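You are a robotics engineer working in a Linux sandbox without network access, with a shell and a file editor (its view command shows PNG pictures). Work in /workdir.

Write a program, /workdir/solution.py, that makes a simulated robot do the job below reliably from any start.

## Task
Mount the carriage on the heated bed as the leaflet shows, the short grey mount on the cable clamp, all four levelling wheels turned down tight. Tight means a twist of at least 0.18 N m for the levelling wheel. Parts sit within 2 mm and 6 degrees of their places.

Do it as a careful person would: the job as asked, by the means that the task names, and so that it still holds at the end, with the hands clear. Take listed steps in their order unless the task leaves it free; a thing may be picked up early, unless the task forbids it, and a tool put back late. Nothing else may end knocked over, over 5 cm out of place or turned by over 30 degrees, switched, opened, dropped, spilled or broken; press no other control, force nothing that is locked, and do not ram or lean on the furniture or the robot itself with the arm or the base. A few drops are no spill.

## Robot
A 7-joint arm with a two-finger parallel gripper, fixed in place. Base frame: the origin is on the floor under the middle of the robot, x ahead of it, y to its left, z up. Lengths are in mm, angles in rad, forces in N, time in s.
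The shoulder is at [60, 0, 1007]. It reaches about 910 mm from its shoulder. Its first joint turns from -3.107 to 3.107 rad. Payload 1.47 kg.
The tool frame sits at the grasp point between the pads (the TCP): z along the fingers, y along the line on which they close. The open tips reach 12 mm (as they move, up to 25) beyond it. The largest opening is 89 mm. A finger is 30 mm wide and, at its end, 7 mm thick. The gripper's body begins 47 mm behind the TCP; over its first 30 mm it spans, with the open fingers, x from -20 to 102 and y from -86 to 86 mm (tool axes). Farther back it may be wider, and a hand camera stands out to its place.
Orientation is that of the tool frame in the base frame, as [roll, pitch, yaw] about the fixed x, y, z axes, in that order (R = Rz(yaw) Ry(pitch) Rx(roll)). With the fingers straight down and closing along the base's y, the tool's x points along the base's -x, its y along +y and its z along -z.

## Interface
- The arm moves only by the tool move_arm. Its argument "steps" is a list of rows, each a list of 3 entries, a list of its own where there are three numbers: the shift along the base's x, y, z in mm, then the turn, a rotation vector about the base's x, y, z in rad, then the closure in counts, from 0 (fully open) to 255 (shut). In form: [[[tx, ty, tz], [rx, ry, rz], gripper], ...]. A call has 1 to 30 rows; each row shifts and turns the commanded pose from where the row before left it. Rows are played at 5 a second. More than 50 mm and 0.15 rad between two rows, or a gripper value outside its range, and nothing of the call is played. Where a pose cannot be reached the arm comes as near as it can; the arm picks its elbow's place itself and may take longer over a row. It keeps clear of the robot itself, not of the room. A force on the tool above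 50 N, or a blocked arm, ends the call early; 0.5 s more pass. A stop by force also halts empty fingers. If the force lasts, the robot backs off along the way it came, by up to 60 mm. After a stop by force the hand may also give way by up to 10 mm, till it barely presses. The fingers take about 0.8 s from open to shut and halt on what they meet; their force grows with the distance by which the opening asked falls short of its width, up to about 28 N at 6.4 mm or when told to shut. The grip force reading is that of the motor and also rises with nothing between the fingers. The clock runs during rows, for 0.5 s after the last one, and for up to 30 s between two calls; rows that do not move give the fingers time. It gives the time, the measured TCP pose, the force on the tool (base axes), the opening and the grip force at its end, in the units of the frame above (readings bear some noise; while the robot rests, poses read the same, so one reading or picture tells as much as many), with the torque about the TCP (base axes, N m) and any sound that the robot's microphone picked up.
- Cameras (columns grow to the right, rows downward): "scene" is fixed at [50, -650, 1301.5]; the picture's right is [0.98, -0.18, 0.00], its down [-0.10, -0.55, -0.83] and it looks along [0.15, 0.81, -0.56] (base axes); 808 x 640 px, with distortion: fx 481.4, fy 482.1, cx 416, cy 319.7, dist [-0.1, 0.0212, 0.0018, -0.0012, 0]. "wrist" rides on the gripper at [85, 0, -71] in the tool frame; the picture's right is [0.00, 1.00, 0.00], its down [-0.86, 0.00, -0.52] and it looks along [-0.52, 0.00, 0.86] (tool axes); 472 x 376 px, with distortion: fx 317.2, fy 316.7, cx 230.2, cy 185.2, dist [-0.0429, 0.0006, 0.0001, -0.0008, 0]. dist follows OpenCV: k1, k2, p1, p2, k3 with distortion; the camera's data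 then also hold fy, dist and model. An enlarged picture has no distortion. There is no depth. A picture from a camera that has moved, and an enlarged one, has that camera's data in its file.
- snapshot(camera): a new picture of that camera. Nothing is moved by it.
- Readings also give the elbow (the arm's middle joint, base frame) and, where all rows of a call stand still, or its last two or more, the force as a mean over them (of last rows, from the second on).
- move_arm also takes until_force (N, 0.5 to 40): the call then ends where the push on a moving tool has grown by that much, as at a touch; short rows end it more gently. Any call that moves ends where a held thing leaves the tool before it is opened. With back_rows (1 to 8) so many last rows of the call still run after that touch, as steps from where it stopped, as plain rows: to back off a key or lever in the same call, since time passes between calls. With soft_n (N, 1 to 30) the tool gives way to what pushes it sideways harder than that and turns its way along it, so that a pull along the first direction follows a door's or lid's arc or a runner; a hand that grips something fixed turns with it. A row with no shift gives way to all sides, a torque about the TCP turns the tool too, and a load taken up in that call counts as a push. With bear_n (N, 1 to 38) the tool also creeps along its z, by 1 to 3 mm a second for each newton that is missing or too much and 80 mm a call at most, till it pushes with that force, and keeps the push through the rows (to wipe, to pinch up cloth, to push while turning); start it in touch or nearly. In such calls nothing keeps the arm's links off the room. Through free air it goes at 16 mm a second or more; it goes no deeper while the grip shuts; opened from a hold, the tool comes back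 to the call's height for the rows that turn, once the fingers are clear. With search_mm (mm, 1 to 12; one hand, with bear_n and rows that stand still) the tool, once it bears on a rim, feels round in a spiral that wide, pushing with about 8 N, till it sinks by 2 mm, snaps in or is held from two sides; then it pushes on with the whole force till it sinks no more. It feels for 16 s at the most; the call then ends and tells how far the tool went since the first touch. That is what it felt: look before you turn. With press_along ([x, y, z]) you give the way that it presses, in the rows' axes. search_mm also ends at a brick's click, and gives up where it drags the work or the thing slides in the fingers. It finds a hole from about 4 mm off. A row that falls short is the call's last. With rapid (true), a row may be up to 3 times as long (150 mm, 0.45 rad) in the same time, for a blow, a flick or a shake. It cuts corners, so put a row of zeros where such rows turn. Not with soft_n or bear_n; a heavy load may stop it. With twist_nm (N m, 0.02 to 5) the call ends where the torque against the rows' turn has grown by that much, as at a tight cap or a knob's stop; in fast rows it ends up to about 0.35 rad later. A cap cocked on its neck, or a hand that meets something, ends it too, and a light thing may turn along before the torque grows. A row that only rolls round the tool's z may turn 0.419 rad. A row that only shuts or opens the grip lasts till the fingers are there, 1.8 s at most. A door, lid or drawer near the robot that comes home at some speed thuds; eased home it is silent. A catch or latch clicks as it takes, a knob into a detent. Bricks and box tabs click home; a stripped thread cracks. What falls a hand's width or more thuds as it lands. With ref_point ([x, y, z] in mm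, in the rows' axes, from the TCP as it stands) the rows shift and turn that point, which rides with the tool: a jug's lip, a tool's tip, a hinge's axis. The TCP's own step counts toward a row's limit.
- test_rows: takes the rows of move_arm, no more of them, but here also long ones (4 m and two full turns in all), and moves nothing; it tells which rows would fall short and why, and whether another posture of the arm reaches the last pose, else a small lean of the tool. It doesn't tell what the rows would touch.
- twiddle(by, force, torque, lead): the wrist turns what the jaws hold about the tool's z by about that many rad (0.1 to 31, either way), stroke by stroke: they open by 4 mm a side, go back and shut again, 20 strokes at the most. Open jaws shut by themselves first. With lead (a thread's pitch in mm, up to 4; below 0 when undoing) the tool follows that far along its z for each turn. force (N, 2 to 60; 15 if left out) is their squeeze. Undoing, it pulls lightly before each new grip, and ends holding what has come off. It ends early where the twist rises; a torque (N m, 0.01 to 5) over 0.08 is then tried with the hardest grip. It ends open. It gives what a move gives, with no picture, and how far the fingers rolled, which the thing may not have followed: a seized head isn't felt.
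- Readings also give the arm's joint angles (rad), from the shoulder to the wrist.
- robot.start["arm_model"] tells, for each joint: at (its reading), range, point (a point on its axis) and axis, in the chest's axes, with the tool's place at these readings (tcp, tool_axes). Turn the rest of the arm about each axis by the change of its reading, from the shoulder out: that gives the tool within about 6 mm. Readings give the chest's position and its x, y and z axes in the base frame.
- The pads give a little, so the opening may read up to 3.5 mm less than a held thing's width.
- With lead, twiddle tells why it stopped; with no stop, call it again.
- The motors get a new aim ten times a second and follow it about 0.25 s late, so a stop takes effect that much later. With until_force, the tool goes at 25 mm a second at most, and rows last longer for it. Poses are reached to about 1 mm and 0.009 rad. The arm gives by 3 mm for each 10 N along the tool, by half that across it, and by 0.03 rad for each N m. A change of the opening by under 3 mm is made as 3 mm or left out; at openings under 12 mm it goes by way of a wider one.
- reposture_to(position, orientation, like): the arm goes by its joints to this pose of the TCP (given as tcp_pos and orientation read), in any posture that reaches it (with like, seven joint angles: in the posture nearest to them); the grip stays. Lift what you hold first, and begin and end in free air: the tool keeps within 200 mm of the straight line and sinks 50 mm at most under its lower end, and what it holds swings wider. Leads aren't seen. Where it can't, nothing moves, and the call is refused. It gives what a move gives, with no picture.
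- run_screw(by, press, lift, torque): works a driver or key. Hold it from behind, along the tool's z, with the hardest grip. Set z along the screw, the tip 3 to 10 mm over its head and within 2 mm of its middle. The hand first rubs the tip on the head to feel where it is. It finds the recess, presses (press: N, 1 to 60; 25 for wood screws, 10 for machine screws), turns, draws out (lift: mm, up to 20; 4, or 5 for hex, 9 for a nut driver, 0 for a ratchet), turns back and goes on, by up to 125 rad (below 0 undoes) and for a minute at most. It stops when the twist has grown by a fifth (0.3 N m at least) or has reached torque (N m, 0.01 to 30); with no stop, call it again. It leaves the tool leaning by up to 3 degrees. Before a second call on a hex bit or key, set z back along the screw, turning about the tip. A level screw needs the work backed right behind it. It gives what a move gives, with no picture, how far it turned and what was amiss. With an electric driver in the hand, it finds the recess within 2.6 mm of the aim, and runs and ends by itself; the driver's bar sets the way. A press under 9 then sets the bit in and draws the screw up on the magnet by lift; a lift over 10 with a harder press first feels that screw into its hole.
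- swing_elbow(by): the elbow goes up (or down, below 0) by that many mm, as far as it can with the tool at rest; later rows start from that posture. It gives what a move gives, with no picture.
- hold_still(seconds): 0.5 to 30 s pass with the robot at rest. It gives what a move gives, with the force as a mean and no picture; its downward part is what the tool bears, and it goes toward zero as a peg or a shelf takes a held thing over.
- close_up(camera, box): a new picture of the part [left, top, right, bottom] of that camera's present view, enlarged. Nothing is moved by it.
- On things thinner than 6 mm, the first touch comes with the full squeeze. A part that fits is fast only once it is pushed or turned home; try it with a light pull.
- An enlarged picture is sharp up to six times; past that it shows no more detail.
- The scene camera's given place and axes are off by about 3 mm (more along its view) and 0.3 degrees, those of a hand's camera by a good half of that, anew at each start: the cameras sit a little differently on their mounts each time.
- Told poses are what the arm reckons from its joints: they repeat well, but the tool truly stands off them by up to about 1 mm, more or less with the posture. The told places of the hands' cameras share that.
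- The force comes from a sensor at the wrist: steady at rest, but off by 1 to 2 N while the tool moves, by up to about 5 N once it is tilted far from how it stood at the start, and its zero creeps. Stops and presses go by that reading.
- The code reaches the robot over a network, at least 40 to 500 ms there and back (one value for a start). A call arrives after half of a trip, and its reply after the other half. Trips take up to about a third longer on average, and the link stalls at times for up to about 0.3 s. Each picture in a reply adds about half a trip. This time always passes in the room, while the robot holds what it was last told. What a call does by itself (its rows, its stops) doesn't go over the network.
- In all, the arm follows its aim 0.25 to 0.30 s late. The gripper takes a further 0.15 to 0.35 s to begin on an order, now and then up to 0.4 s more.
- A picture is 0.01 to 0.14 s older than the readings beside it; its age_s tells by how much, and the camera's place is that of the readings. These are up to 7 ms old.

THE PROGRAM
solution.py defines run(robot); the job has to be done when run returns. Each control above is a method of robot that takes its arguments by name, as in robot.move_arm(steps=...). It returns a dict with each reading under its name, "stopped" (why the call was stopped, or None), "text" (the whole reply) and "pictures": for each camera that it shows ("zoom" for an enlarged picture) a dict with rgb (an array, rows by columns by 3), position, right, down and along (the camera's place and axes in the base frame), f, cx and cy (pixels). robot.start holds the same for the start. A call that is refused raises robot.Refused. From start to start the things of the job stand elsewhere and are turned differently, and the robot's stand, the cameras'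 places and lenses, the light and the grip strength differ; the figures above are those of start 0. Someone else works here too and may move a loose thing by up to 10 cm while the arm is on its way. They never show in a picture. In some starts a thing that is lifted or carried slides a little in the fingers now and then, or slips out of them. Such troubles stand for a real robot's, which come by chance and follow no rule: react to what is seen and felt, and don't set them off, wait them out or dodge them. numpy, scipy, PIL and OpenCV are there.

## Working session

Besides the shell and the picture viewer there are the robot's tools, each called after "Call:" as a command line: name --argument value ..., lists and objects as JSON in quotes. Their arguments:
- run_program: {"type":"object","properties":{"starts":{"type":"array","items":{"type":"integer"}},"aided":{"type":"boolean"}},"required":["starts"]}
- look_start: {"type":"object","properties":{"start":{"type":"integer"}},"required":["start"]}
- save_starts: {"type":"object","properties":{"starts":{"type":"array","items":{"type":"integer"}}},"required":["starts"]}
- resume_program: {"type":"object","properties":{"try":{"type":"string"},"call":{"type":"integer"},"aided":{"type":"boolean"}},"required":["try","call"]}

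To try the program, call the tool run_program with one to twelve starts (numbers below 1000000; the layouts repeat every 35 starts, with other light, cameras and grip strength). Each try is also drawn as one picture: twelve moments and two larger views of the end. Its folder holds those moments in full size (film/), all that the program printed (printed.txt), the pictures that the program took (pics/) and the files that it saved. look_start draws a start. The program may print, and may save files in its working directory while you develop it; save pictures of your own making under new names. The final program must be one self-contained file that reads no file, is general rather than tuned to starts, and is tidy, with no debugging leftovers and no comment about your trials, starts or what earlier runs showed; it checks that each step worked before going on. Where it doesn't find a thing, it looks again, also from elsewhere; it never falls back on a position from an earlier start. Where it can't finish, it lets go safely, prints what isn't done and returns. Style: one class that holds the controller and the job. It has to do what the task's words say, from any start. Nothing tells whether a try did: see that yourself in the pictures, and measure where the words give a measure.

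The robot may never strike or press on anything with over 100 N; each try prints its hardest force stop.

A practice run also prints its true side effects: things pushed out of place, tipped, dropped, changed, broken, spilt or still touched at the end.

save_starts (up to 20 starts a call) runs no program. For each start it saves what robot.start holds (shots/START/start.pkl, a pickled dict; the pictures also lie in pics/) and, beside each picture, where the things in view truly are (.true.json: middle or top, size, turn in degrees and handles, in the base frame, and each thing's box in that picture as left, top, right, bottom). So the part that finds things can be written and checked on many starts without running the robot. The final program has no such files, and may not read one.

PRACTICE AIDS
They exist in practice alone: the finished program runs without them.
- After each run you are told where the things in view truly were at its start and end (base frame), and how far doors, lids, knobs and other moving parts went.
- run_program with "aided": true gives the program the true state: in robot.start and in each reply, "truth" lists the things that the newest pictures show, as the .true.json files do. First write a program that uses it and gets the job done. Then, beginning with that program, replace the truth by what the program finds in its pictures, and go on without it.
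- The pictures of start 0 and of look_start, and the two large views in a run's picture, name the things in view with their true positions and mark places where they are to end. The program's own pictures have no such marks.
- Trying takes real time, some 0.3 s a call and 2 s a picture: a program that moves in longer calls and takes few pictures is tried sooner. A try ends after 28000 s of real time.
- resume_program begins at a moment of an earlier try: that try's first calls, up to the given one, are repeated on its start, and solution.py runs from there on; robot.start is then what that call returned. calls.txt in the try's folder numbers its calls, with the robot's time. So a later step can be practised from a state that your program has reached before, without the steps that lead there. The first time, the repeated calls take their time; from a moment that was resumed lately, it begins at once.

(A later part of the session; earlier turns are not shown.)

Call:
run_program --starts '[7]'

```text
start 7: the program ran to its end; ended at 224 s after 192 calls; force stops 0; side effects: bed wheel1 is still touched; picture: runs/008_start7/film.png
truly, at the start (base frame, mm): cable clamp middle [558.0, 49.0, 746.0], turned -58.0 degrees; short bed mount middle [679.0, 286.0, 747.0], turned 157.0 degrees; tall bed mount middle [200.0, 431.0, 749.0], turned -24.0 degrees; tall bed mount middle [383.0, 404.0, 749.0], turned -102.0 degrees; tall bed mount middle [273.0, 385.0, 749.0], turned -139.0 degrees; bed carriage middle [615.0, 193.0, 751.0], turned 132.0 degrees; levelling wheel middle [254.0, 447.0, 746.0], turned -134.0 degrees; levelling wheel middle [507.0, 102.0, 746.0], turned -62.0 degrees; levelling wheel middle [362.0, 470.0, 746.0], turned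 21.0 degrees; levelling wheel middle [593.0, 466.0, 746.0], turned 99.0 degrees; heated bed middle [481.0, 339.0, 766.0], turned -45.0 degrees
truly, at the end (base frame, mm): cable clamp middle [486.0, 412.0, 760.0], turned -45.0 degrees; short bed mount middle [473.0, 426.0, 764.0], turned -180.0 degrees; tall bed mount middle [569.0, 329.0, 763.0], turned -61.0 degrees; tall bed mount middle [396.0, 350.0, 763.0], turned -62.0 degrees; bed carriage middle [482.0, 340.0, 783.0], turned 135.0 degrees; levelling wheel middle [254.0, 447.0, 746.0], turned -134.0 degrees; levelling wheel middle [473.0, 426.0, 788.0], turned -30.0 degrees; levelling wheel middle [362.0, 470.0, 746.0], turned 21.0 degrees; levelling wheel middle [593.0, 466.0, 746.0], turned 99.0 degrees; heated bed middle [482.0, 339.0, 766.0], turned -45.0 degrees; leaflet middle [661.0, 643.0, 873.0], turned -47.0 degrees
 0.96
 153.5 #133 measure tall mount [200.27 430.23 740.84] -0.0 0.87
 156.5 #136 again [-0.1   0.02 -0.08] 0.85 headroom 365.67 j7 -2.29
 160.8 #139 gripped 15.5 24.8 [-0.8, -0.7, 0.3]
 160.8 #140 in hand [-1.09 -0.06 28.23] 0.7 free [-1.63  0.15  2.34] [ 0.    0.01 -0.  ] 0.73
 164.6 #142 over 15.5 [-0.5, -0.3, -0.1] moved [0.78 1.05 0.05] [-0. -0.  0.] 0.7 free [-2.26 -0.21  1.94] [-0.01 -0.02 -0.  ] 0.84
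 164.6 #143 bed [ 0.8  -0.34  0.01] 0.96
 166.7 #145 settled [ 0.   -0.27 32.29]
 168.4 #146 lowered [-0.07  0.41 28.09] [-0.3, -0.2, 0.1] True
 169.6 #148 over 15.2 [-0.7, -0.7, -0.1] moved [0.12 0.01 0.03] [-0. -0.  0.] 0.72 free [-2.37 -0.45  2.07] [-0.01 -0.02  0.  ] 0.87
 169.6 #149 bed [ 0.75 -0.2   0.01] 0.96
 171.6 #151 settled [-0.14  0.36 32.46]
 175.8 #152 lowered [-0.41  0.51  0.46] [-2.4, -1.5, 3.4] False
 178.6 #155 seated tall mount [ 1.52 -0.54 -0.05] [-0.   -0.01 -0.  ] 0.95
 180.8 #158 measure carriage [614.45 192.21 739.56] 2.31 0.73
 187.3 #161 again [ 0.03 -0.03 -0.42] 0.81 headroom 169.49 j7 -0.4
 192.4 #164 gripped 82.0 24.4 [-2.0, -0.5, 2.9]
 192.4 #165 in hand [ 0.22  0.16 21.62] 0.7 free [-0.09  0.18  0.13] [-0.  0.  0.] 0.68
 195.2 #167 over 82.0 [-0.7, -0.8, -2.5] moved [ 0.22 -0.29  0.03] [0. 0. 0.] 0.69 free [-0.01 -0.05  0.03] [ 0.  0. -0.] 0.7
 195.2 #168 bed [0.38 0.49 0.01] 0.81
 197.3 #170 settled [ 0.13  0.07 14.42]
 199.7 #171 lowered [ 0.08  0.   -0.88] [-0.2, -0.8, -0.5] False
 202.5 #174 seated carriage [ 0.75  0.54 -0.78] [ 0.  0. -0.] 0.74
 206.5 #177 measure levelling wheel [506.04 102.3  740.86] 0.36 0.57
 210.2 #180 again [ 0.11  0.09 -0.03] 0.53 headroom 333.26 j7 -2.33
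 214.3 #183 gripped 37.5 25.3 [-0.5, -0.4, 0.2]
 214.3 #184 in hand [-0.21  0.15 28.04] 0.6 free [ 0.36  0.11 -0.2 ] [ 0.02  0.03 -0.  ] 0.64
 217.9 #186 over 37.5 [-0.7, -0.7, -0.1] moved [-0.29 -0.19  0.04] [-0.    0.01 -0.  ] 0.65 free [ 0.41  0.37 -0.36] [0.   0.01 0.02] 0.66
 217.9 #187 bed [1.1  0.22 0.01] 0.95
 222.0 #191 settled [ 0.27  0.24 11.31]
 223.5 #192 lowered [0.56 0.07 7.41] [0.1, -0.4, 0.4] True
Traceback (most recent call last):
  File "solution.py", line 969, in run
    job.run()
    ~~~~~~~^^
  File "solution.py", line 936, in run
    self.install(thing, self.bed @ frame(place))
    ~~~~~~~~~~~~^^^^^^^^^^^^^^^^^^^^^^^^^^^^^^^^
  File "solution.py", line 911, in install
    return self.tighten(seat)
           ~~~~~~~~~~~~^^^^^^
  File "solution.py", line 919, in tighten
    raise RuntimeError("todo")
RuntimeError: todo
```

```bash
cd /workdir && head -52 runs/008_start7/printed.txt | cut -c1-250; wc -l src/*; du -sh runs/008_start7; df -h . | tail -1
```

```text
   5.1 #5 bed [480.92 337.67 749.84] -0.79 [0.13 0.27 5.09]
  16.4 #14 leaflet (array([-91.09, 251.34, -13.  ]), np.float64(213.6203771198778))
  16.4 #14 [(np.float64(1.0), 'cable', 557, 47), (np.float64(1.0), 'short', 680, 285), (np.float64(1.0), 'short', 463, 243), (np.float64(1.0), 'short', 418, 310), (np.float64(1.0), 'level', 507, 100), (np.float64(1.0), 'short', 680, 284), (np.float64
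  38.6 #38 bed [481.28 338.7  753.92] -0.79 [ 0.39  1.02 -1.57] [-0.  0.  0.]
  41.6 #41 measure cable clamp [547.41  63.74 740.54] -1.02 0.81
  46.8 #44 again [ 1.08 -0.1  -0.15] 0.9 headroom 335.02 j7 1.09
  51.2 #47 gripped 18.0 24.8 [-0.4, -0.5, 0.2]
  51.2 #48 in hand [-31.25  -0.69  28.86] 0.91 free [-1.84  0.04  1.62] [ 0.    0.01 -0.01] 0.94
  55.0 #50 over 18.0 [0.1, -0.2, -0.1] moved [-0.14 -0.06  0.11] [-0.  0.  0.] 0.88 free [-1.63  0.02  1.31] [ 0.01  0.01 -0.  ] 0.93
  55.0 #51 bed [0.03 0.28 0.  ] 0.99
  58.1 #54 settled [ 0.22  0.25 32.57]
  62.3 #55 lowered [-0.1   0.51  0.24] [-1.2, -1.2, 3.6] False
  65.1 #58 seated cable clamp [ 0.05  0.11 -0.39] [-0.   -0.   -0.01] 0.91
  68.2 #61 measure short mount [678.98 284.13 740.83] 0.0 0.88
  71.2 #64 again [ 0.21  0.23 -0.07] 0.88 headroom 112.01 j7 2.47
  77.5 #69 gripped 15.5 25.1 [-0.1, -0.1, 0.5]
  77.5 #70 in hand [-0.22 -0.7  28.97] 0.72 free [-2.62  0.42  2.36] [ 0.03  0.   -0.  ] 0.84
  80.7 #72 over 15.5 [-0.7, -0.5, 0.2] moved [ 0.18 -0.22  0.02] [-0.  0. -0.] 0.73 free [-1.71  0.24  1.59] [0.01 0.01 0.  ] 0.78
  80.7 #73 bed [-0.3   0.08  0.  ] 1.0
  81.7 #74 settled [ 0.2  -0.12 29.59]
  85.5 #75 lowered [ 0.75 -0.03 -0.01] [-2.0, -1.3, 4.1] False
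  88.9 #78 seated short mount [ 1.89  0.1  -0.26] [ 0.01 -0.   -0.  ] 0.89
  90.8 #81 measure tall mount [383.29 402.86 740.84] 0.0 0.88
 100.2 #85 again [-0.5   1.63 -0.07] 0.86 headroom 222.03 j7 -1.46
 106.3 #90 gripped 14.8 25.5 [-0.5, -0.9, 0.1]
 106.3 #91 in hand [ 0.53 -0.04 29.45] 0.71 free [-2.1   0.5   1.68] [-0.01 -0.03  0.  ] 0.89
 109.2 #93 over 14.8 [-0.4, -0.4, 0.5] moved [-0.48  0.47  0.03] [-0. -0.  0.] 0.71 free [-1.95  0.24  1.63] [ 0.02 -0.02  0.  ] 0.88
 109.2 #94 bed [0.42 0.09 0.  ] 0.81
 110.4 #95 settled [ 0.31  0.12 31.69]
 114.4 #96 lowered [0.63 0.54 0.09] [-1.7, -1.0, 4.2] False
 117.6 #99 seated tall mount [ 1.62  0.45 -0.01] [-0.   -0.01 -0.  ] 0.95
 119.7 #102 measure tall mount [273.04 384.55 740.83] 0.0 0.87
 122.6 #105 again [ 0.06  0.07 -0.07] 0.86 headroom 334.88 j7 -2.28
 127.0 #108 gripped 14.8 24.5 [-0.4, -0.4, -0.1]
 127.0 #109 in hand [-1.19  0.32 28.84] 0.71 free [-1.42 -0.15  1.97] [ 0.  0. -0.] 0.73
 130.1 #111 over 14.8 [0.0, -0.3, -0.2] moved [1.24 0.11 0.05] [ 0. -0. -0.] 0.71 free [-2.19  0.38  1.76] [ 0.02 -0.03 -0.  ] 0.87
 130.1 #112 bed [0.46 0.14 0.  ] 0.93
 139.2 #121 settled [-0.31  0.56 33.  ]
 140.9 #122 lowered [-0.32  0.46 27.1 ] [-0.5, -0.3, 0.0] True
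 142.1 #124 over 14.8 [-0.2, -0.6, 0.0] moved [0.24 0.05 0.04] [-0. -0.  0.] 0.66 free [-2.29  0.12  1.86] [ 0.01 -0.03  0.  ] 0.86
 142.1 #125 bed [0.42 0.2  0.  ] 0.94
 143.2 #126 settled [-0.08 -0.09 32.26]
 147.6 #127 lowered [-0.23 -0.08  0.16] [-0.6, -0.5, 0.7] True
 150.4 #130 seated tall mount [ 1.11 -0.07  0.03] [-0.   -0.01  0.  ] 0.96
 153.5 #133 measure tall mount [200.27 430.23 740.84] -0.0 0.87
 156.5 #136 again [-0.1   0.02 -0.08] 0.85 headroom 365.67 j7 -2.29
 160.8 #139 gripped 15.5 24.8 [-0.8, -0.7, 0.3]
 160.8 #140 in hand [-1.09 -0.06 28.23] 0.7 free [-1.63  0.15  2.34] [ 0.    0.01 -0.  ] 0.73
 164.6 #142 over 15.5 [-0.5, -0.3, -0.1] moved [0.78 1.05 0.05] [-0. -0.  0.] 0.7 free [-2.26 -0.21  1.94] [-0.01 -0.02 -0.  ] 0.84
 164.6 #143 bed [ 0.8  -0.34  0.01] 0.96
 166.7 #145 settled [ 0.   -0.27 32.29]
 168.4 #146 lowered [-0.07  0.41 28.09] [-0.3, -0.2, 0.1] True
  413 src/a_vision.py
  122 src/b_find.py
  405 src/c_job.py
   33 src/dev.py
  973 total
27M	runs/008_start7
/dev/vda        252G  1.5G   80G   2% /
```

View /workdir/runs/008_start7/film.png

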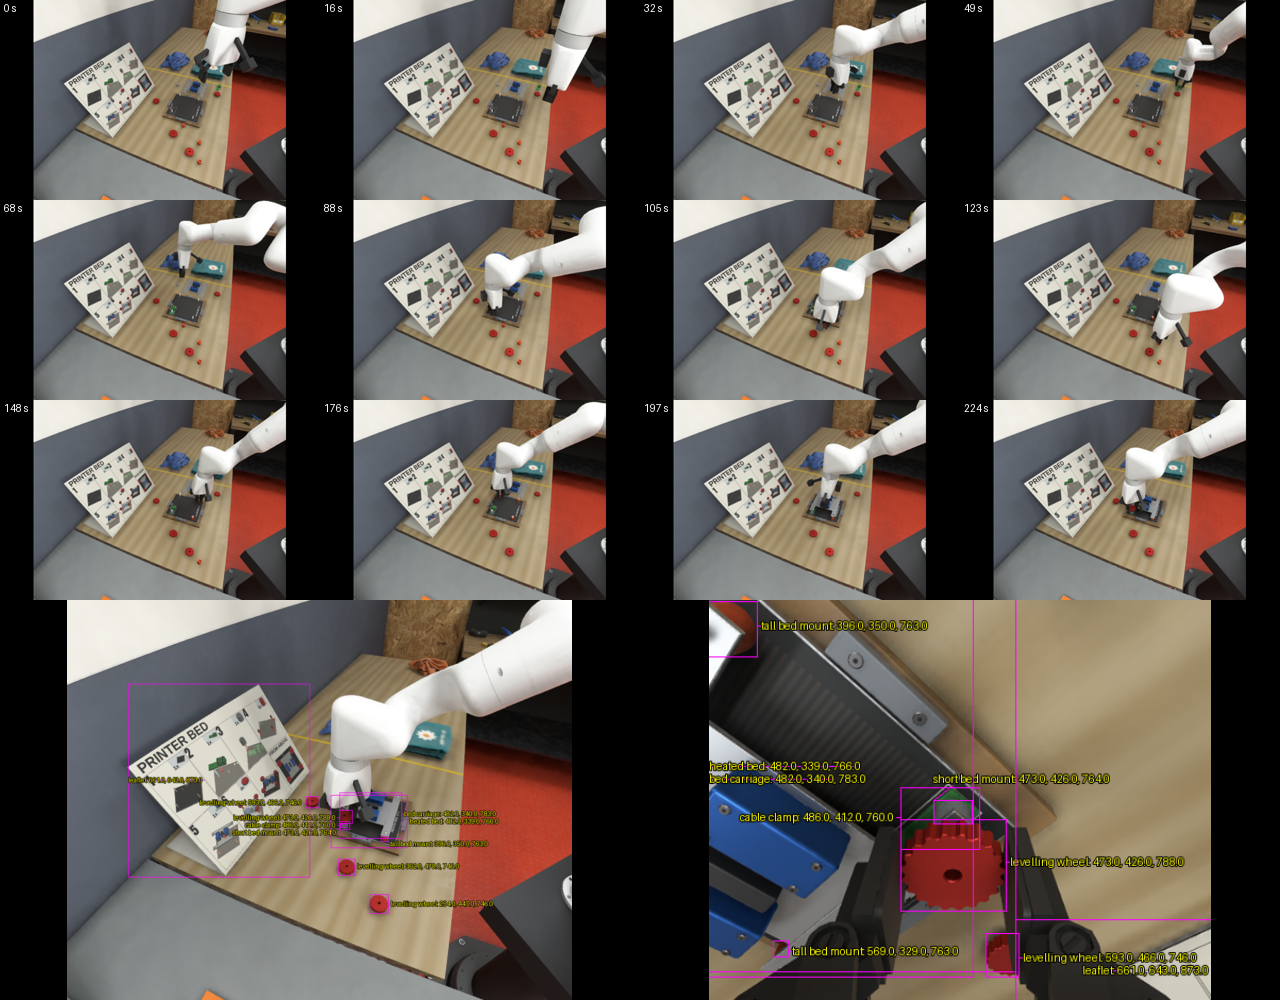

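```bash
cd /workdir && ls && cat my/build.sh && cat src/a_vision.py
```

```text
__pycache__
my
pics
runs
shots
solution.py
src
start0
cd /workdir; cat src/a_vision.py src/b_find.py src/c_job.py "$@" > solution.py; python3 -m py_compile solution.py
"""Assembles the printer bed of the leaflet: cable clamp, mounts, carriage, levelling wheels.

Lengths are in mm and angles in rad. Poses are 4 x 4 matrices in the robot's base frame.
Things are found by colour and then measured by fitting the edges of their shapes to the
pictures of the hand's camera, which is calibrated on the bed at the outset.
"""
from types import SimpleNamespace

import cv2
import numpy as np
from scipy.spatial.transform import Rotation

inv = np.linalg.inv


# ---------------------------------------------------------------- poses

def frame(place=(0, 0, 0), turn=(0, 0, 0)):
    pose = np.eye(4)
    pose[:3, :3] = Rotation.from_rotvec(turn).as_matrix()
    pose[:3, 3] = place
    return pose


def level(place, yaw=0.0):
    return frame(place, (0, 0, yaw))


def hand(place, yaw):
    """Tool pose with the fingers straight down; at yaw 0 the camera looks along +x."""
    return level(place, yaw) @ np.diag([-1.0, 1.0, -1.0, 1.0])


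def lifted(pose, height):
    return frame((0, 0, height)) @ pose


def carry(pose, points):
    return np.asarray(points, float) @ pose[:3, :3].T + pose[:3, 3]


def yaw_of(pose):
    return np.arctan2(-pose[0, 1], pose[1, 1])


def lean_of(pose):
    return np.arccos(np.clip(pose[2, 2], -1, 1))


def turn_between(start, end):
    return Rotation.from_matrix(end[:3, :3] @ start[:3, :3].T).as_rotvec()


def wrap(angle):
    return (angle + np.pi) % (2 * np.pi) - np.pi


def length(vectors):
    return np.linalg.norm(vectors, axis=-1)


def circle(count):
    angles = np.arange(count) * 2 * np.pi / count
    return np.c_[np.cos(angles), np.sin(angles), np.zeros(count)]


# ---------------------------------------------------------------- shapes

def box(x, y, z, colour):
    low, high = np.array([x, y, z], float).T
    return SimpleNamespace(centre=(low + high) / 2, half=(high - low) / 2, round=False, colour=colour)


def can(x, y, radius, z, colour):
    solid = box((x - radius, x + radius), (y - radius, y + radius), z, colour)
    solid.round = True
    return solid


def rim(solid, side):
    """Corners of a solid's top (side 1) or bottom (side -1)."""
    plan = circle(32) if solid.round else np.array([[1, 1, 0], [-1, 1, 0], [-1, -1, 0], [1, -1, 0]])
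    return solid.centre + (plan + (0, 0, side)) * solid.half


def corners(solid):
    return np.vstack([rim(solid, 1), rim(solid, -1)])


def loop(points):
    return list(zip(points, np.roll(points, -1, axis=0)))


def ring(x, y, z, radius):
    return loop((x, y, z) + radius * circle(20))


def lines_of(solids):
    lines = []
    for solid in solids:
        lines += loop(rim(solid, 1)) + loop(rim(solid, -1))
        if not solid.round:
            lines += zip(rim(solid, 1), rim(solid, -1))
    return lines


def dots_on(lines, spacing):
    """Points along straight lines, and the direction of the line at each."""
    points, ways = [np.zeros((0, 3))], [np.zeros((0, 3))]
    for start, end in lines:
        span = length(end - start)
        count = max(1, int(span / spacing))
        points.append(start + np.outer((np.arange(count) + 0.5) / count, end - start))
        ways.append(np.tile((end - start) / span, (count, 1)))
    return np.vstack(points), np.vstack(ways)


def shape(name, solids, lines=(), spacing=1.5, **more):
    points, ways = dots_on(lines, spacing)
    hull = np.vstack([corners(solid) for solid in solids])
    return SimpleNamespace(name=name, solids=solids, points=points, ways=ways, spacing=spacing,
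                           hull=hull, middle=(hull.min(0) + hull.max(0)) / 2, **more)


SCREWS = np.array([[-68.0, 54, 0], [-68, -54, 0], [68, -54, 0], [68, 54, 0]])
SCREW_TOP = 29.5
BENCH_BELOW_BED = 13.0
PLATE = 81.5
CABLE_MARK = np.array([[-76.0, 43, 0], [-76, 65, 0], [-21, 65, 0], [-21, 43, 0]])


def bed_shape():
    plate = box((-PLATE, PLATE), (-PLATE, PLATE), (-3, 0), "black")
    solids = [plate, box((-97.5, 97.5), (-97.5, 97.5), (-BENCH_BELOW_BED, -3), "wood")]
    for side in (-1, 1):
        across = sorted((82.5 * side, 93.5 * side))
        solids += [box((-25, 25), across, (-3, 3), "grey"), box(across, (-25, 25), (-3, 3), "grey")]
    solids += [can(x, y, 2.5, (0, SCREW_TOP - 1), "grey") for x, y, _ in SCREWS]
    return shape("heated bed", solids, loop(rim(plate, 1)), 2.5, smooth=[])


def clamp_shape():
    solids = [box((-9, 22), (-9, 9), (0, 3), "green"), box((22, 46), (-9, 9), (0, 13), "green")]
    bands = [(np.array([x, -9, 13.3]), np.array([x, 9, 13.3])) for x in (24.5, 27.5, 40.5, 43.5)]
    lines = lines_of(solids) + bands + ring(0, 0, 3, 3.1) + ring(34, 0, 13, 3.0)
    return shape("cable clamp", solids, lines, smooth=[], colour="green", height=13.0,
                 holes=[(0, 0, 0), (34, 0, 0)], grip=(31, 0, 3.0), width=18.0, gap=12.0, ways_round=2)


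def mount_shape(name, height, colour):
    solids = [can(0, 0, 8, (0, height), colour)]
    lines = lines_of(solids) + ring(0, 0, height, 3.0) + ring(0, 0, 0, 3.0)
    return shape(name, solids, lines, smooth=solids, colour=colour, height=height,
                 holes=[(0, 0, 0)], grip=(0, 0, 4.0), width=16.0, gap=12.0, ways_round=0)


def carriage_shape():
    solids = [box((-44, 44), (-44, 44), (0, 3), "grey"), box((-6, 6), (-17, 17), (3, 21), "black")]
    for side in (-1, 1):
        solids += [box((-78, 78), sorted((44 * side, 64 * side)), (0, 3), "grey"),
                   box(sorted((17 * side, 41 * side)), (-24, 24), (3, 23), "blue")]
    lines = lines_of(solids[2:]) + loop(rim(solids[0], 1))
    for x, y, _ in SCREWS:
        lines += ring(x, y, 3, 3.2)
    return shape("carriage", solids, lines, 3.0, smooth=[], colour="blue", height=23.0,
                 holes=SCREWS, grip=(0, 0, 6.0), width=82.0, gap=7.0, ways_round=2)


def wheel_shape():
    solids = [can(0, 0, 17.6, (4, 13), "red"), can(0, 0, 6, (0, 4), "red")]
    teeth = circle(88) * np.tile([19.0, 19.0, 17.6, 17.6], 22)[:, None]
    lines = loop(teeth + (0, 0, 13)) + loop(teeth + (0, 0, 4)) + ring(0, 0, 13, 3.0)
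    return shape("levelling wheel", solids, lines, smooth=[], colour="red", height=13.0,
                 holes=[(0, 0, 0)], grip=(0, 0, 3.5), width=38.0, gap=12.0, ways_round=0)


def finger_reach(opening):
    """How far the finger tips stand beyond the TCP."""
    return np.interp(opening, [0, 19, 33, 47, 68, 82, 89], [24.4, 25.3, 24.7, 23.4, 20.0, 15.5, 12.0])


def finger_shape(opening):
    tip, inner = finger_reach(opening), opening / 2 - 0.5
    solids = []
    for side in (-1, 1):
        for near, far, start, end in ((inner, inner + 8.5, 60, -0.5), (inner, inner + 16, 60, 16),
                                      (inner + 2, inner + 26, 60, 33), (inner + 8, 90, 100, 45)):
            solids.append(box((-17, 17), sorted((near * side, far * side)), (tip - start, tip - end), "black"))
    return shape("fingers", solids)


BED = bed_shape()
CLAMP = clamp_shape()
SHORT_MOUNT = mount_shape("short mount", 15.0, "grey")
TALL_MOUNT = mount_shape("tall mount", 18.0, "orange")
CARRIAGE = carriage_shape()
WHEEL = wheel_shape()


def hidden(thing, pose, points, eye):
    """Which points does the thing hide from the eye?"""
    back = inv(pose)
    points = carry(back, points)
    rays = carry(back, eye) - points + 1e-9
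    hit = np.zeros(len(points), bool)
    for solid in thing.solids:
        half, start = solid.half - 0.15, points - solid.centre
        walls = np.stack([(-half - start) / rays, (half - start) / rays])
        near, far = walls.min(0).max(1), walls.max(0).min(1)
        if solid.round:
            a, b = (rays[:, :2] ** 2).sum(1), (rays * start)[:, :2].sum(1)
            root = np.sqrt(np.maximum(b * b - a * ((start[:, :2] ** 2).sum(1) - half[0] ** 2), 0))
            near, far = np.maximum(near, (-b - root) / a), np.minimum(far, (-b + root) / a)
        hit |= far > np.maximum(near, 0)
    return hit


def outline(thing, pose, eye):
    """Points and directions of a thing's edges, with the flanks of its round solids."""
    flanks = []
    for solid in thing.smooth:
        x, y, _ = carry(inv(pose), eye) - solid.centre
        spread = np.arccos(min(1.0, solid.half[0] / max(np.hypot(x, y), 1e-6)))
        for angle in np.arctan2(y, x) + np.array([-spread, spread]):
            flanks.append([solid.centre + solid.half * (np.cos(angle), np.sin(angle), end) for end in (-1, 1)])
    points, ways = dots_on(flanks, thing.spacing)
    return carry(pose, np.vstack([thing.points, points])), np.vstack([thing.ways, ways]) @ pose[:3, :3].T


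# ---------------------------------------------------------------- pictures

# log(red / green) and log(green / blue), counted from those of the bench's wood
HUES = [("wood", 0.0, 0.0), ("wood", 0.12, 0.08), ("wood", 0.05, 0.45), ("grey", -0.10, -0.23),
        ("green", -0.65, 0.30), ("blue", -0.60, -0.70), ("orange", 0.48, 0.14), ("orange", 0.85, 0.25),
        ("red", 1.05, -0.14), ("red", 0.60, -0.20)]


def view_of(picture, screens=()):
    """A picture without distortion; screens are the (shape, pose) pairs that may hide things in it."""
    eye = np.eye(4)
    axes = np.c_[picture["right"], picture["down"], picture["along"]]
    eye[:3, :3], eye[:3, 3] = Rotation.from_matrix(axes).as_matrix(), picture["position"]
    f, cx, cy = picture["f"], picture["cx"], picture["cy"]
    rgb = np.ascontiguousarray(picture["rgb"][..., :3])
    if picture.get("dist") is not None:
        lens = np.array([[f, 0, cx], [0, picture.get("fy", f), cy], [0, 0, 1]])
        rgb = cv2.undistort(rgb, lens, np.array(picture["dist"], float), None,
                            np.array([[f, 0, cx], [0, f, cy], [0, 0, 1]]))
    return SimpleNamespace(rgb=rgb.astype(np.float32), eye=eye, f=f, centre=np.array([cx, cy]),
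                           size=np.array(rgb.shape[1::-1]), screens=list(screens))


def project(view, points):
    local = carry(inv(view.eye), points)
    return view.centre + view.f * local[..., :2] / np.maximum(local[..., 2:], 1.0)


def on_plane(view, pixels, height):
    flat = (np.asarray(pixels, float) - view.centre) / view.f
    rays = np.concatenate([flat, np.ones_like(flat[..., :1])], -1) @ view.eye[:3, :3].T
    return view.eye[:3, 3] + rays * (height - view.eye[2, 3]) / np.minimum(rays[..., 2:], -1e-3)


def in_view(view, points, border=2):
    pixels = project(view, points)
    return np.all((pixels > border) & (pixels < view.size - 1 - border), -1)


def sample(image, pixels):
    pixels = np.clip(pixels, -1e4, 1e4).astype(np.float32)
    return cv2.remap(image, pixels[..., 0], pixels[..., 1], cv2.INTER_LINEAR)


def silhouette(view, things, colour=None, grow=0.0):
    mask = np.zeros(view.size[::-1], np.uint8)
    for thing, pose in things:
        for solid in thing.solids:
            if colour in (None, solid.colour):
                points = solid.centre + (corners(solid) - solid.centre) * (1 + grow / solid.half)
                pixels = np.clip(project(view, carry(pose, points)), -8000, 8000)
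                cv2.fillConvexPoly(mask, cv2.convexHull(np.int32(pixels * 8)), 1, shift=3)
    return mask > 0


def tones(rgb):
    """Two hues and the brightness of each pixel, as logarithms."""
    logs = np.log(rgb + 8)
    return np.stack([logs[..., 0] - logs[..., 1], logs[..., 1] - logs[..., 2], logs.mean(-1)], -1)


def wood_tone(rgb):
    """The tones of the wood in a picture of the bench."""
    tone = tones(cv2.GaussianBlur(rgb, (0, 0), 1.5)).reshape(-1, 3)
    warm = (np.abs(tone[:, 0] - 0.07) < 0.2) & (np.abs(tone[:, 1] - 0.27) < 0.17) & (tone[:, 2] > 4.3)
    return np.median(tone[warm], 0) if warm.sum() > 500 else np.array([0.07, 0.25, 5.0])


def colours(rgb, wood):
    """A mask for each colour name."""
    tone = tones(cv2.GaussianBlur(rgb, (0, 0), 1.0)) - wood
    nearest = np.argmin([(tone[..., 0] - a) ** 2 + (tone[..., 1] - b) ** 2 for _, a, b in HUES], 0)
    masks = {name: np.isin(nearest, [i for i, hue in enumerate(HUES) if hue[0] == name]) for name, _, _ in HUES}
    masks["bright"] = tone[..., 2]
    return masks


def opened(mask, size):
    size = max(1, int(size)) | 1
    disc = cv2.getStructuringElement(cv2.MORPH_ELLIPSE, (size, size))
    return cv2.morphologyEx(mask.astype(np.uint8), cv2.MORPH_OPEN, disc) > 0


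def grown(mask, size):
    return cv2.distanceTransform((~mask).astype(np.uint8), cv2.DIST_L2, 3) <= size


def blobs(mask, least=10):
    """The connected parts of a mask, each with its holes filled."""
    for contour in cv2.findContours(mask.astype(np.uint8), cv2.RETR_EXTERNAL, cv2.CHAIN_APPROX_NONE)[0]:
        if cv2.contourArea(contour) >= least:
            yield cv2.drawContours(np.zeros(mask.shape, np.uint8), [contour], -1, 1, -1) > 0


def middle_of(mask):
    moments = cv2.moments(mask.astype(np.uint8), True)
    return np.array([moments["m10"], moments["m01"]]) / max(moments["m00"], 1)


# ---------------------------------------------------------------- edge fitting

def match_edges(view, thing, pose, span):
    """Seeks each visible edge point of a thing in the picture, up to span mm to either side.

    Gives the points, the directions of the search, the gaps to the edges found and their weights.
    """
    eye = view.eye[:3, 3]
    points, ways = outline(thing, pose, eye)
    across = np.cross(points - eye, ways)
    seen = in_view(view, points, 4) & (length(across) > 0.3 * length(points - eye))
    for screen, place in [(thing, pose)] + view.screens:
        seen[seen] = ~hidden(screen, place, points[seen], eye)
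    points, ways, across = points[seen], ways[seen], across[seen] / length(across[seen])[:, None]
    if len(points) < 8:
        return points, across, np.zeros(len(points)), np.zeros(len(points))
    pixel = np.median(length(points - eye)) / view.f
    span = max(span, 2.5 * pixel)
    offsets = np.linspace(-span, span, 25)
    blur = max(0.8, span / 12 / pixel)
    smooth = cv2.GaussianBlur(view.rgb, (0, 0), blur)
    probes = points[:, None] + offsets[:, None] * across[:, None]
    profile = np.mean([sample(smooth, project(view, probes + shift * thing.spacing * ways[:, None]))
                       for shift in (-0.3, 0, 0.3)], 0)
    slope = np.gradient(profile, axis=1) * pixel / (span / 12) * np.hypot(blur, 1.2)
    grey = slope.mean(-1, keepdims=True)
    strength = length(slope - 0.6 * grey) / (np.median(profile, axis=(1, 2))[:, None] + 40)
    strength *= in_view(view, probes, 1)
    left, here, right = strength[:, :-2], strength[:, 1:-1], strength[:, 2:]
    merit = here * (here >= left) * (here >= right) * np.exp(-(offsets[1:-1] / (0.7 * span)) ** 2)
    rows, best = np.arange(len(points)), merit.argmax(1)
    left, here, right = left[rows, best], here[rows, best], right[rows, best]
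    fine = np.clip(0.5 * (right - left) / np.maximum(2 * here - left - right, 1e-9), -0.5, 0.5)
    weights = np.clip((here - 0.008) / 0.025, 0, 1) * (merit[rows, best] > 0)
    return points, across, offsets[best + 1] + fine * span / 12, weights


def robust_step(jacobian, gaps, weights, drift, spread, scale):
    """A Gauss-Newton step that discounts stray edges and is drawn back by the prior."""
    step = np.zeros(len(spread))
    for width in (3 * scale, 1.5 * scale, scale, scale):
        weight = weights / (1 + ((gaps - jacobian @ step) / width) ** 2) / (4 * scale) ** 2
        normal = jacobian.T @ (jacobian * weight[:, None]) + np.diag(spread ** -2.0)
        step = np.linalg.solve(normal, jacobian.T @ (weight * gaps) - drift / spread ** 2)
    return step


def fit(view, thing, pose, spread, spans=(3, 2, 1.2, 0.7, 0.7), axes=np.eye(3)):
    """Refines a pose; spread is how far it may shift along and turn about the given axes.

    Gives the pose and the share of its edges that the picture bears out.
    """
    spread, drift = np.array(spread, float), np.zeros(6)
    for span in spans:
        points, across, gaps, weights = match_edges(view, thing, pose, span)
        middle = carry(pose, thing.middle)
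        jacobian = np.c_[across @ axes, np.cross(points - middle, across) @ axes]
        step = robust_step(jacobian, gaps, weights, drift, spread, span / 5)
        drift += step
        pose = frame(middle + axes @ step[:3], axes @ step[3:]) @ frame(-middle) @ pose
    if len(gaps) < 8:
        return pose, 0.0
    near = max(0.3, 0.8 * length(middle - view.eye[:3, 3]) / view.f)
    return pose, float(np.mean(weights * np.exp(-((gaps - jacobian @ step) / near) ** 2 / 2)))


def calibrate(views, bed):
    """Fits the bed's pose and the error of the camera's mount to views from several sides."""
    told, mount, drift = [view.eye for view in views], np.eye(4), np.zeros(12)
    spread = np.array([30, 30, 30, 1e-3, 1e-3, 0.2, 2, 2, 2, 0.004, 0.004, 0.004])
    for span in (5, 4, 2.5, 1.5, 1.5, 1.5):
        rows = []
        for view in views:
            points, across, gaps, weights = match_edges(view, BED, bed, span)
            axes = view.eye[:3, :3]
            rows.append(np.c_[across, np.cross(points - bed[:3, 3], across), -across @ axes,
                              -np.cross(points - view.eye[:3, 3], across) @ axes, gaps, weights])
        rows = np.vstack(rows)
        step = robust_step(rows[:, :12], rows[:, 12], rows[:, 13], drift, spread, span / 3)
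        drift += step
        bed = level(bed[:3, 3] + step[:3], yaw_of(bed) + step[5])
        mount = mount @ frame(step[6:9], step[9:])
        for view, eye in zip(views, told):
            view.eye = eye @ mount
    return bed, mount
```

```bash
cd /workdir && cat src/b_find.py
```

```text
# ---------------------------------------------------------------- finding things

def plan_view(view, centre, half, step):
    """The picture laid flat on a level plane: colours, a mask of what is seen, and the points."""
    ticks = np.arange(-half, half, step)
    points = carry(centre, np.stack([*np.meshgrid(ticks, ticks), np.zeros((len(ticks),) * 2)], -1))
    pixels = project(view, points)
    clear = ~silhouette(view, view.screens, grow=2) & (view.rgb.max(-1) > 0)
    return sample(view.rgb, pixels), sample(clear.astype(np.float32), pixels) > 0.99, points


def spot_beds(view, height):
    """Poses of the dark squares on wood that could be the bed, the likeliest first."""
    step = 3.0
    rgb, seen, points = plan_view(view, level((0, 0, height)), 1100, step)
    masks = colours(rgb, wood_tone(rgb[::2, ::2]))
    found = []
    for blob in blobs(opened(masks["grey"] & (masks["bright"] < -0.3) & seen, 3), 1000):
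        core = opened(blob, 60 / step)
        around = grown(core, 40 / step) & ~grown(core, 10 / step) & seen
        if core.sum() < 900 or around.sum() < 100:
            continue
        _, sides, angle = cv2.minAreaRect(np.argwhere(core)[:, ::-1].astype(np.float32))
        scale = np.mean(sides) * step / (2 * PLATE)
        merit = masks["wood"][around].mean() * min(sides) / max(sides) * core.sum() / np.prod(sides)
        if merit > 0.35 and 0.65 < scale < 1.5:
            eye = view.eye[:3, 3]
            middle = points[core].mean(0)
            found.append((merit - abs(np.log(scale)), level(middle, np.radians(angle)),
                          level(eye + (middle - eye) / scale, np.radians(angle))))
    return [entry[1:] for entry in sorted(found, key=lambda entry: -entry[0])]


def turn_by_mark(view, bed):
    """Turns the bed's pose so that the printed cable box lies at its first screw; None without one."""
    points, ways = dots_on(loop(CABLE_MARK), 2.0)
    offsets = np.array([-3, -1, 0, 1, 3])[:, None] * np.cross(ways, (0, 0, 1))[:, None]
    poses = [bed @ level((0, 0, 0), quarter * np.pi / 2) for quarter in range(4)]
    marks = []
    for pose in poses:
        grey = sample(view.rgb, project(view, carry(pose, points[:, None] + offsets))).mean(-1)
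        marks.append(np.mean(grey[:, 1:4].max(1) > 1.15 * grey[:, [0, 4]].max(1)))
    return poses[np.argmax(marks)] if max(marks) > 0.45 else None


def spot_parts(view, thing, wood, bench):
    """Patches of a part's colour and about its size, as (place, mask) pairs."""
    masks = colours(view.rgb, wood)
    mask = masks[thing.colour] & (view.rgb.max(-1) > 20)
    if thing.colour in ("red", "orange"):
        mask = (masks["red"] | masks["orange"]) & (masks["bright"] > -1.6)
    if thing.colour == "grey":
        plate = silhouette(view, view.screens, "black", 1.5)
        mask &= masks["bright"] > np.where(plate, -0.42, -1.3)
    mask &= ~silhouette(view, view.screens, thing.colour, 1.5)
    mask &= ~silhouette(view, view.screens[:1], grow=1.5)
    mm = view.f / (view.eye[2, 3] - bench)
    mask = opened(mask, (4 if thing.colour == "grey" else 1.5) * mm)
    found = []
    for group in blobs(grown(mask, {"blue": 19, "green": 3}.get(thing.colour, 0) * mm)):
        patch = group & mask if thing is CARRIAGE else group & ~grown(~group, 3 * mm * (thing is CLAMP))
        place = on_plane(view, middle_of(patch), bench + thing.height / 2)
        expected = silhouette(view, [(thing, level(place - thing.middle))], thing.colour).sum()
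        if patch.any() and 0.5 * expected < patch.sum() < 1.6 * expected:
            found.append((place, patch))
    return found


def resting_pose(view, thing, patch, floor):
    """The pose in which a part lying on a level floor best explains a patch, and how well it does."""
    target, trials = middle_of(patch), []
    for rest, period in [(np.eye(4), thing.ways_round and (np.pi if thing is CARRIAGE else 2 * np.pi))]:
        for yaw in np.arange(0, period or 0.1, 0.15):
            pose = level((0, 0, 0), yaw) @ rest
            pose = lifted(pose, floor - carry(pose, thing.hull)[:, 2].min())
            height = carry(pose, thing.middle)[2]
            pose = frame(on_plane(view, target, height) - carry(pose, thing.middle)) @ pose
            drawn = silhouette(view, [(thing, pose)], thing.colour)
            pose = frame(on_plane(view, target, height) - on_plane(view, middle_of(drawn), height)) @ pose
            drawn = silhouette(view, [(thing, pose)], thing.colour)
            trials.append(((drawn & patch).sum() / max((drawn | patch).sum(), 1), pose))
    trials.sort(key=lambda trial: -trial[0])
    poses = [pose for _, pose in trials[:3]]
    if thing is WHEEL:
        poses = [pose @ level((0, 0, 0), turn) for pose in poses for turn in (0, 0.07, 0.14, 0.21)]
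    return max((fit(view, thing, pose, (5, 5, 0.3, 1e-3, 1e-3, 0.2)) for pose in poses), key=lambda f: f[1])


def spot_leaflet(views, bed, wood):
    """The foot of the leaflet behind the bed, as a pose (x along it, y into it) and half its length."""
    step, feet = 2.0, []
    for view in views:
        bare = SimpleNamespace(**{**vars(view), "screens": view.screens[:1]})
        rgb, seen, points = plan_view(bare, lifted(bed, -BENCH_BELOW_BED), 500, step)
        masks = colours(rgb, wood)
        paper = opened(masks["grey"] & (masks["bright"] > -0.25) & seen, 5)
        for blob in blobs(grown(paper, 3), 4000):
            front = blob.argmax(0)
            for column in np.flatnonzero(blob.any(0) & (front > 300)):
                before = (slice(front[column] - 5, front[column]), column)
                if (masks["wood"][before] & seen[before]).all():
                    feet.append(points[front[column] + 3, column])
    if len(feet) < 50:
        return None
    feet = carry(inv(bed), feet)
    votes = []
    for turn in np.arange(-0.7, 0.7, 0.015):
        depth = feet @ (-np.sin(turn), np.cos(turn), 0)
        counts, limits = np.histogram(depth, np.arange(0, 700, 3))
        counts = np.convolve(counts, (1, 1, 1), "same")
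        votes.append((counts.max(), turn, limits[counts.argmax()] + 1.5))
    _, turn, depth = max(votes)
    line = level((0, 0, -BENCH_BELOW_BED), turn) @ frame((0, depth, 0))
    feet = carry(inv(line), feet)
    left, right = np.percentile(feet[np.abs(feet[:, 1]) < 6, 0], (0.5, 99.5))
    half = (right - left) / 2 + max(0.0, LEAFLET_WIDTH - (right - left))
    return bed @ line @ frame(((left + right) / 2, 0, 0)), half


LEAFLET_WIDTH, LEAFLET_HEIGHT, LEAFLET_LEAN = 420.0, 270.0, 0.42
```

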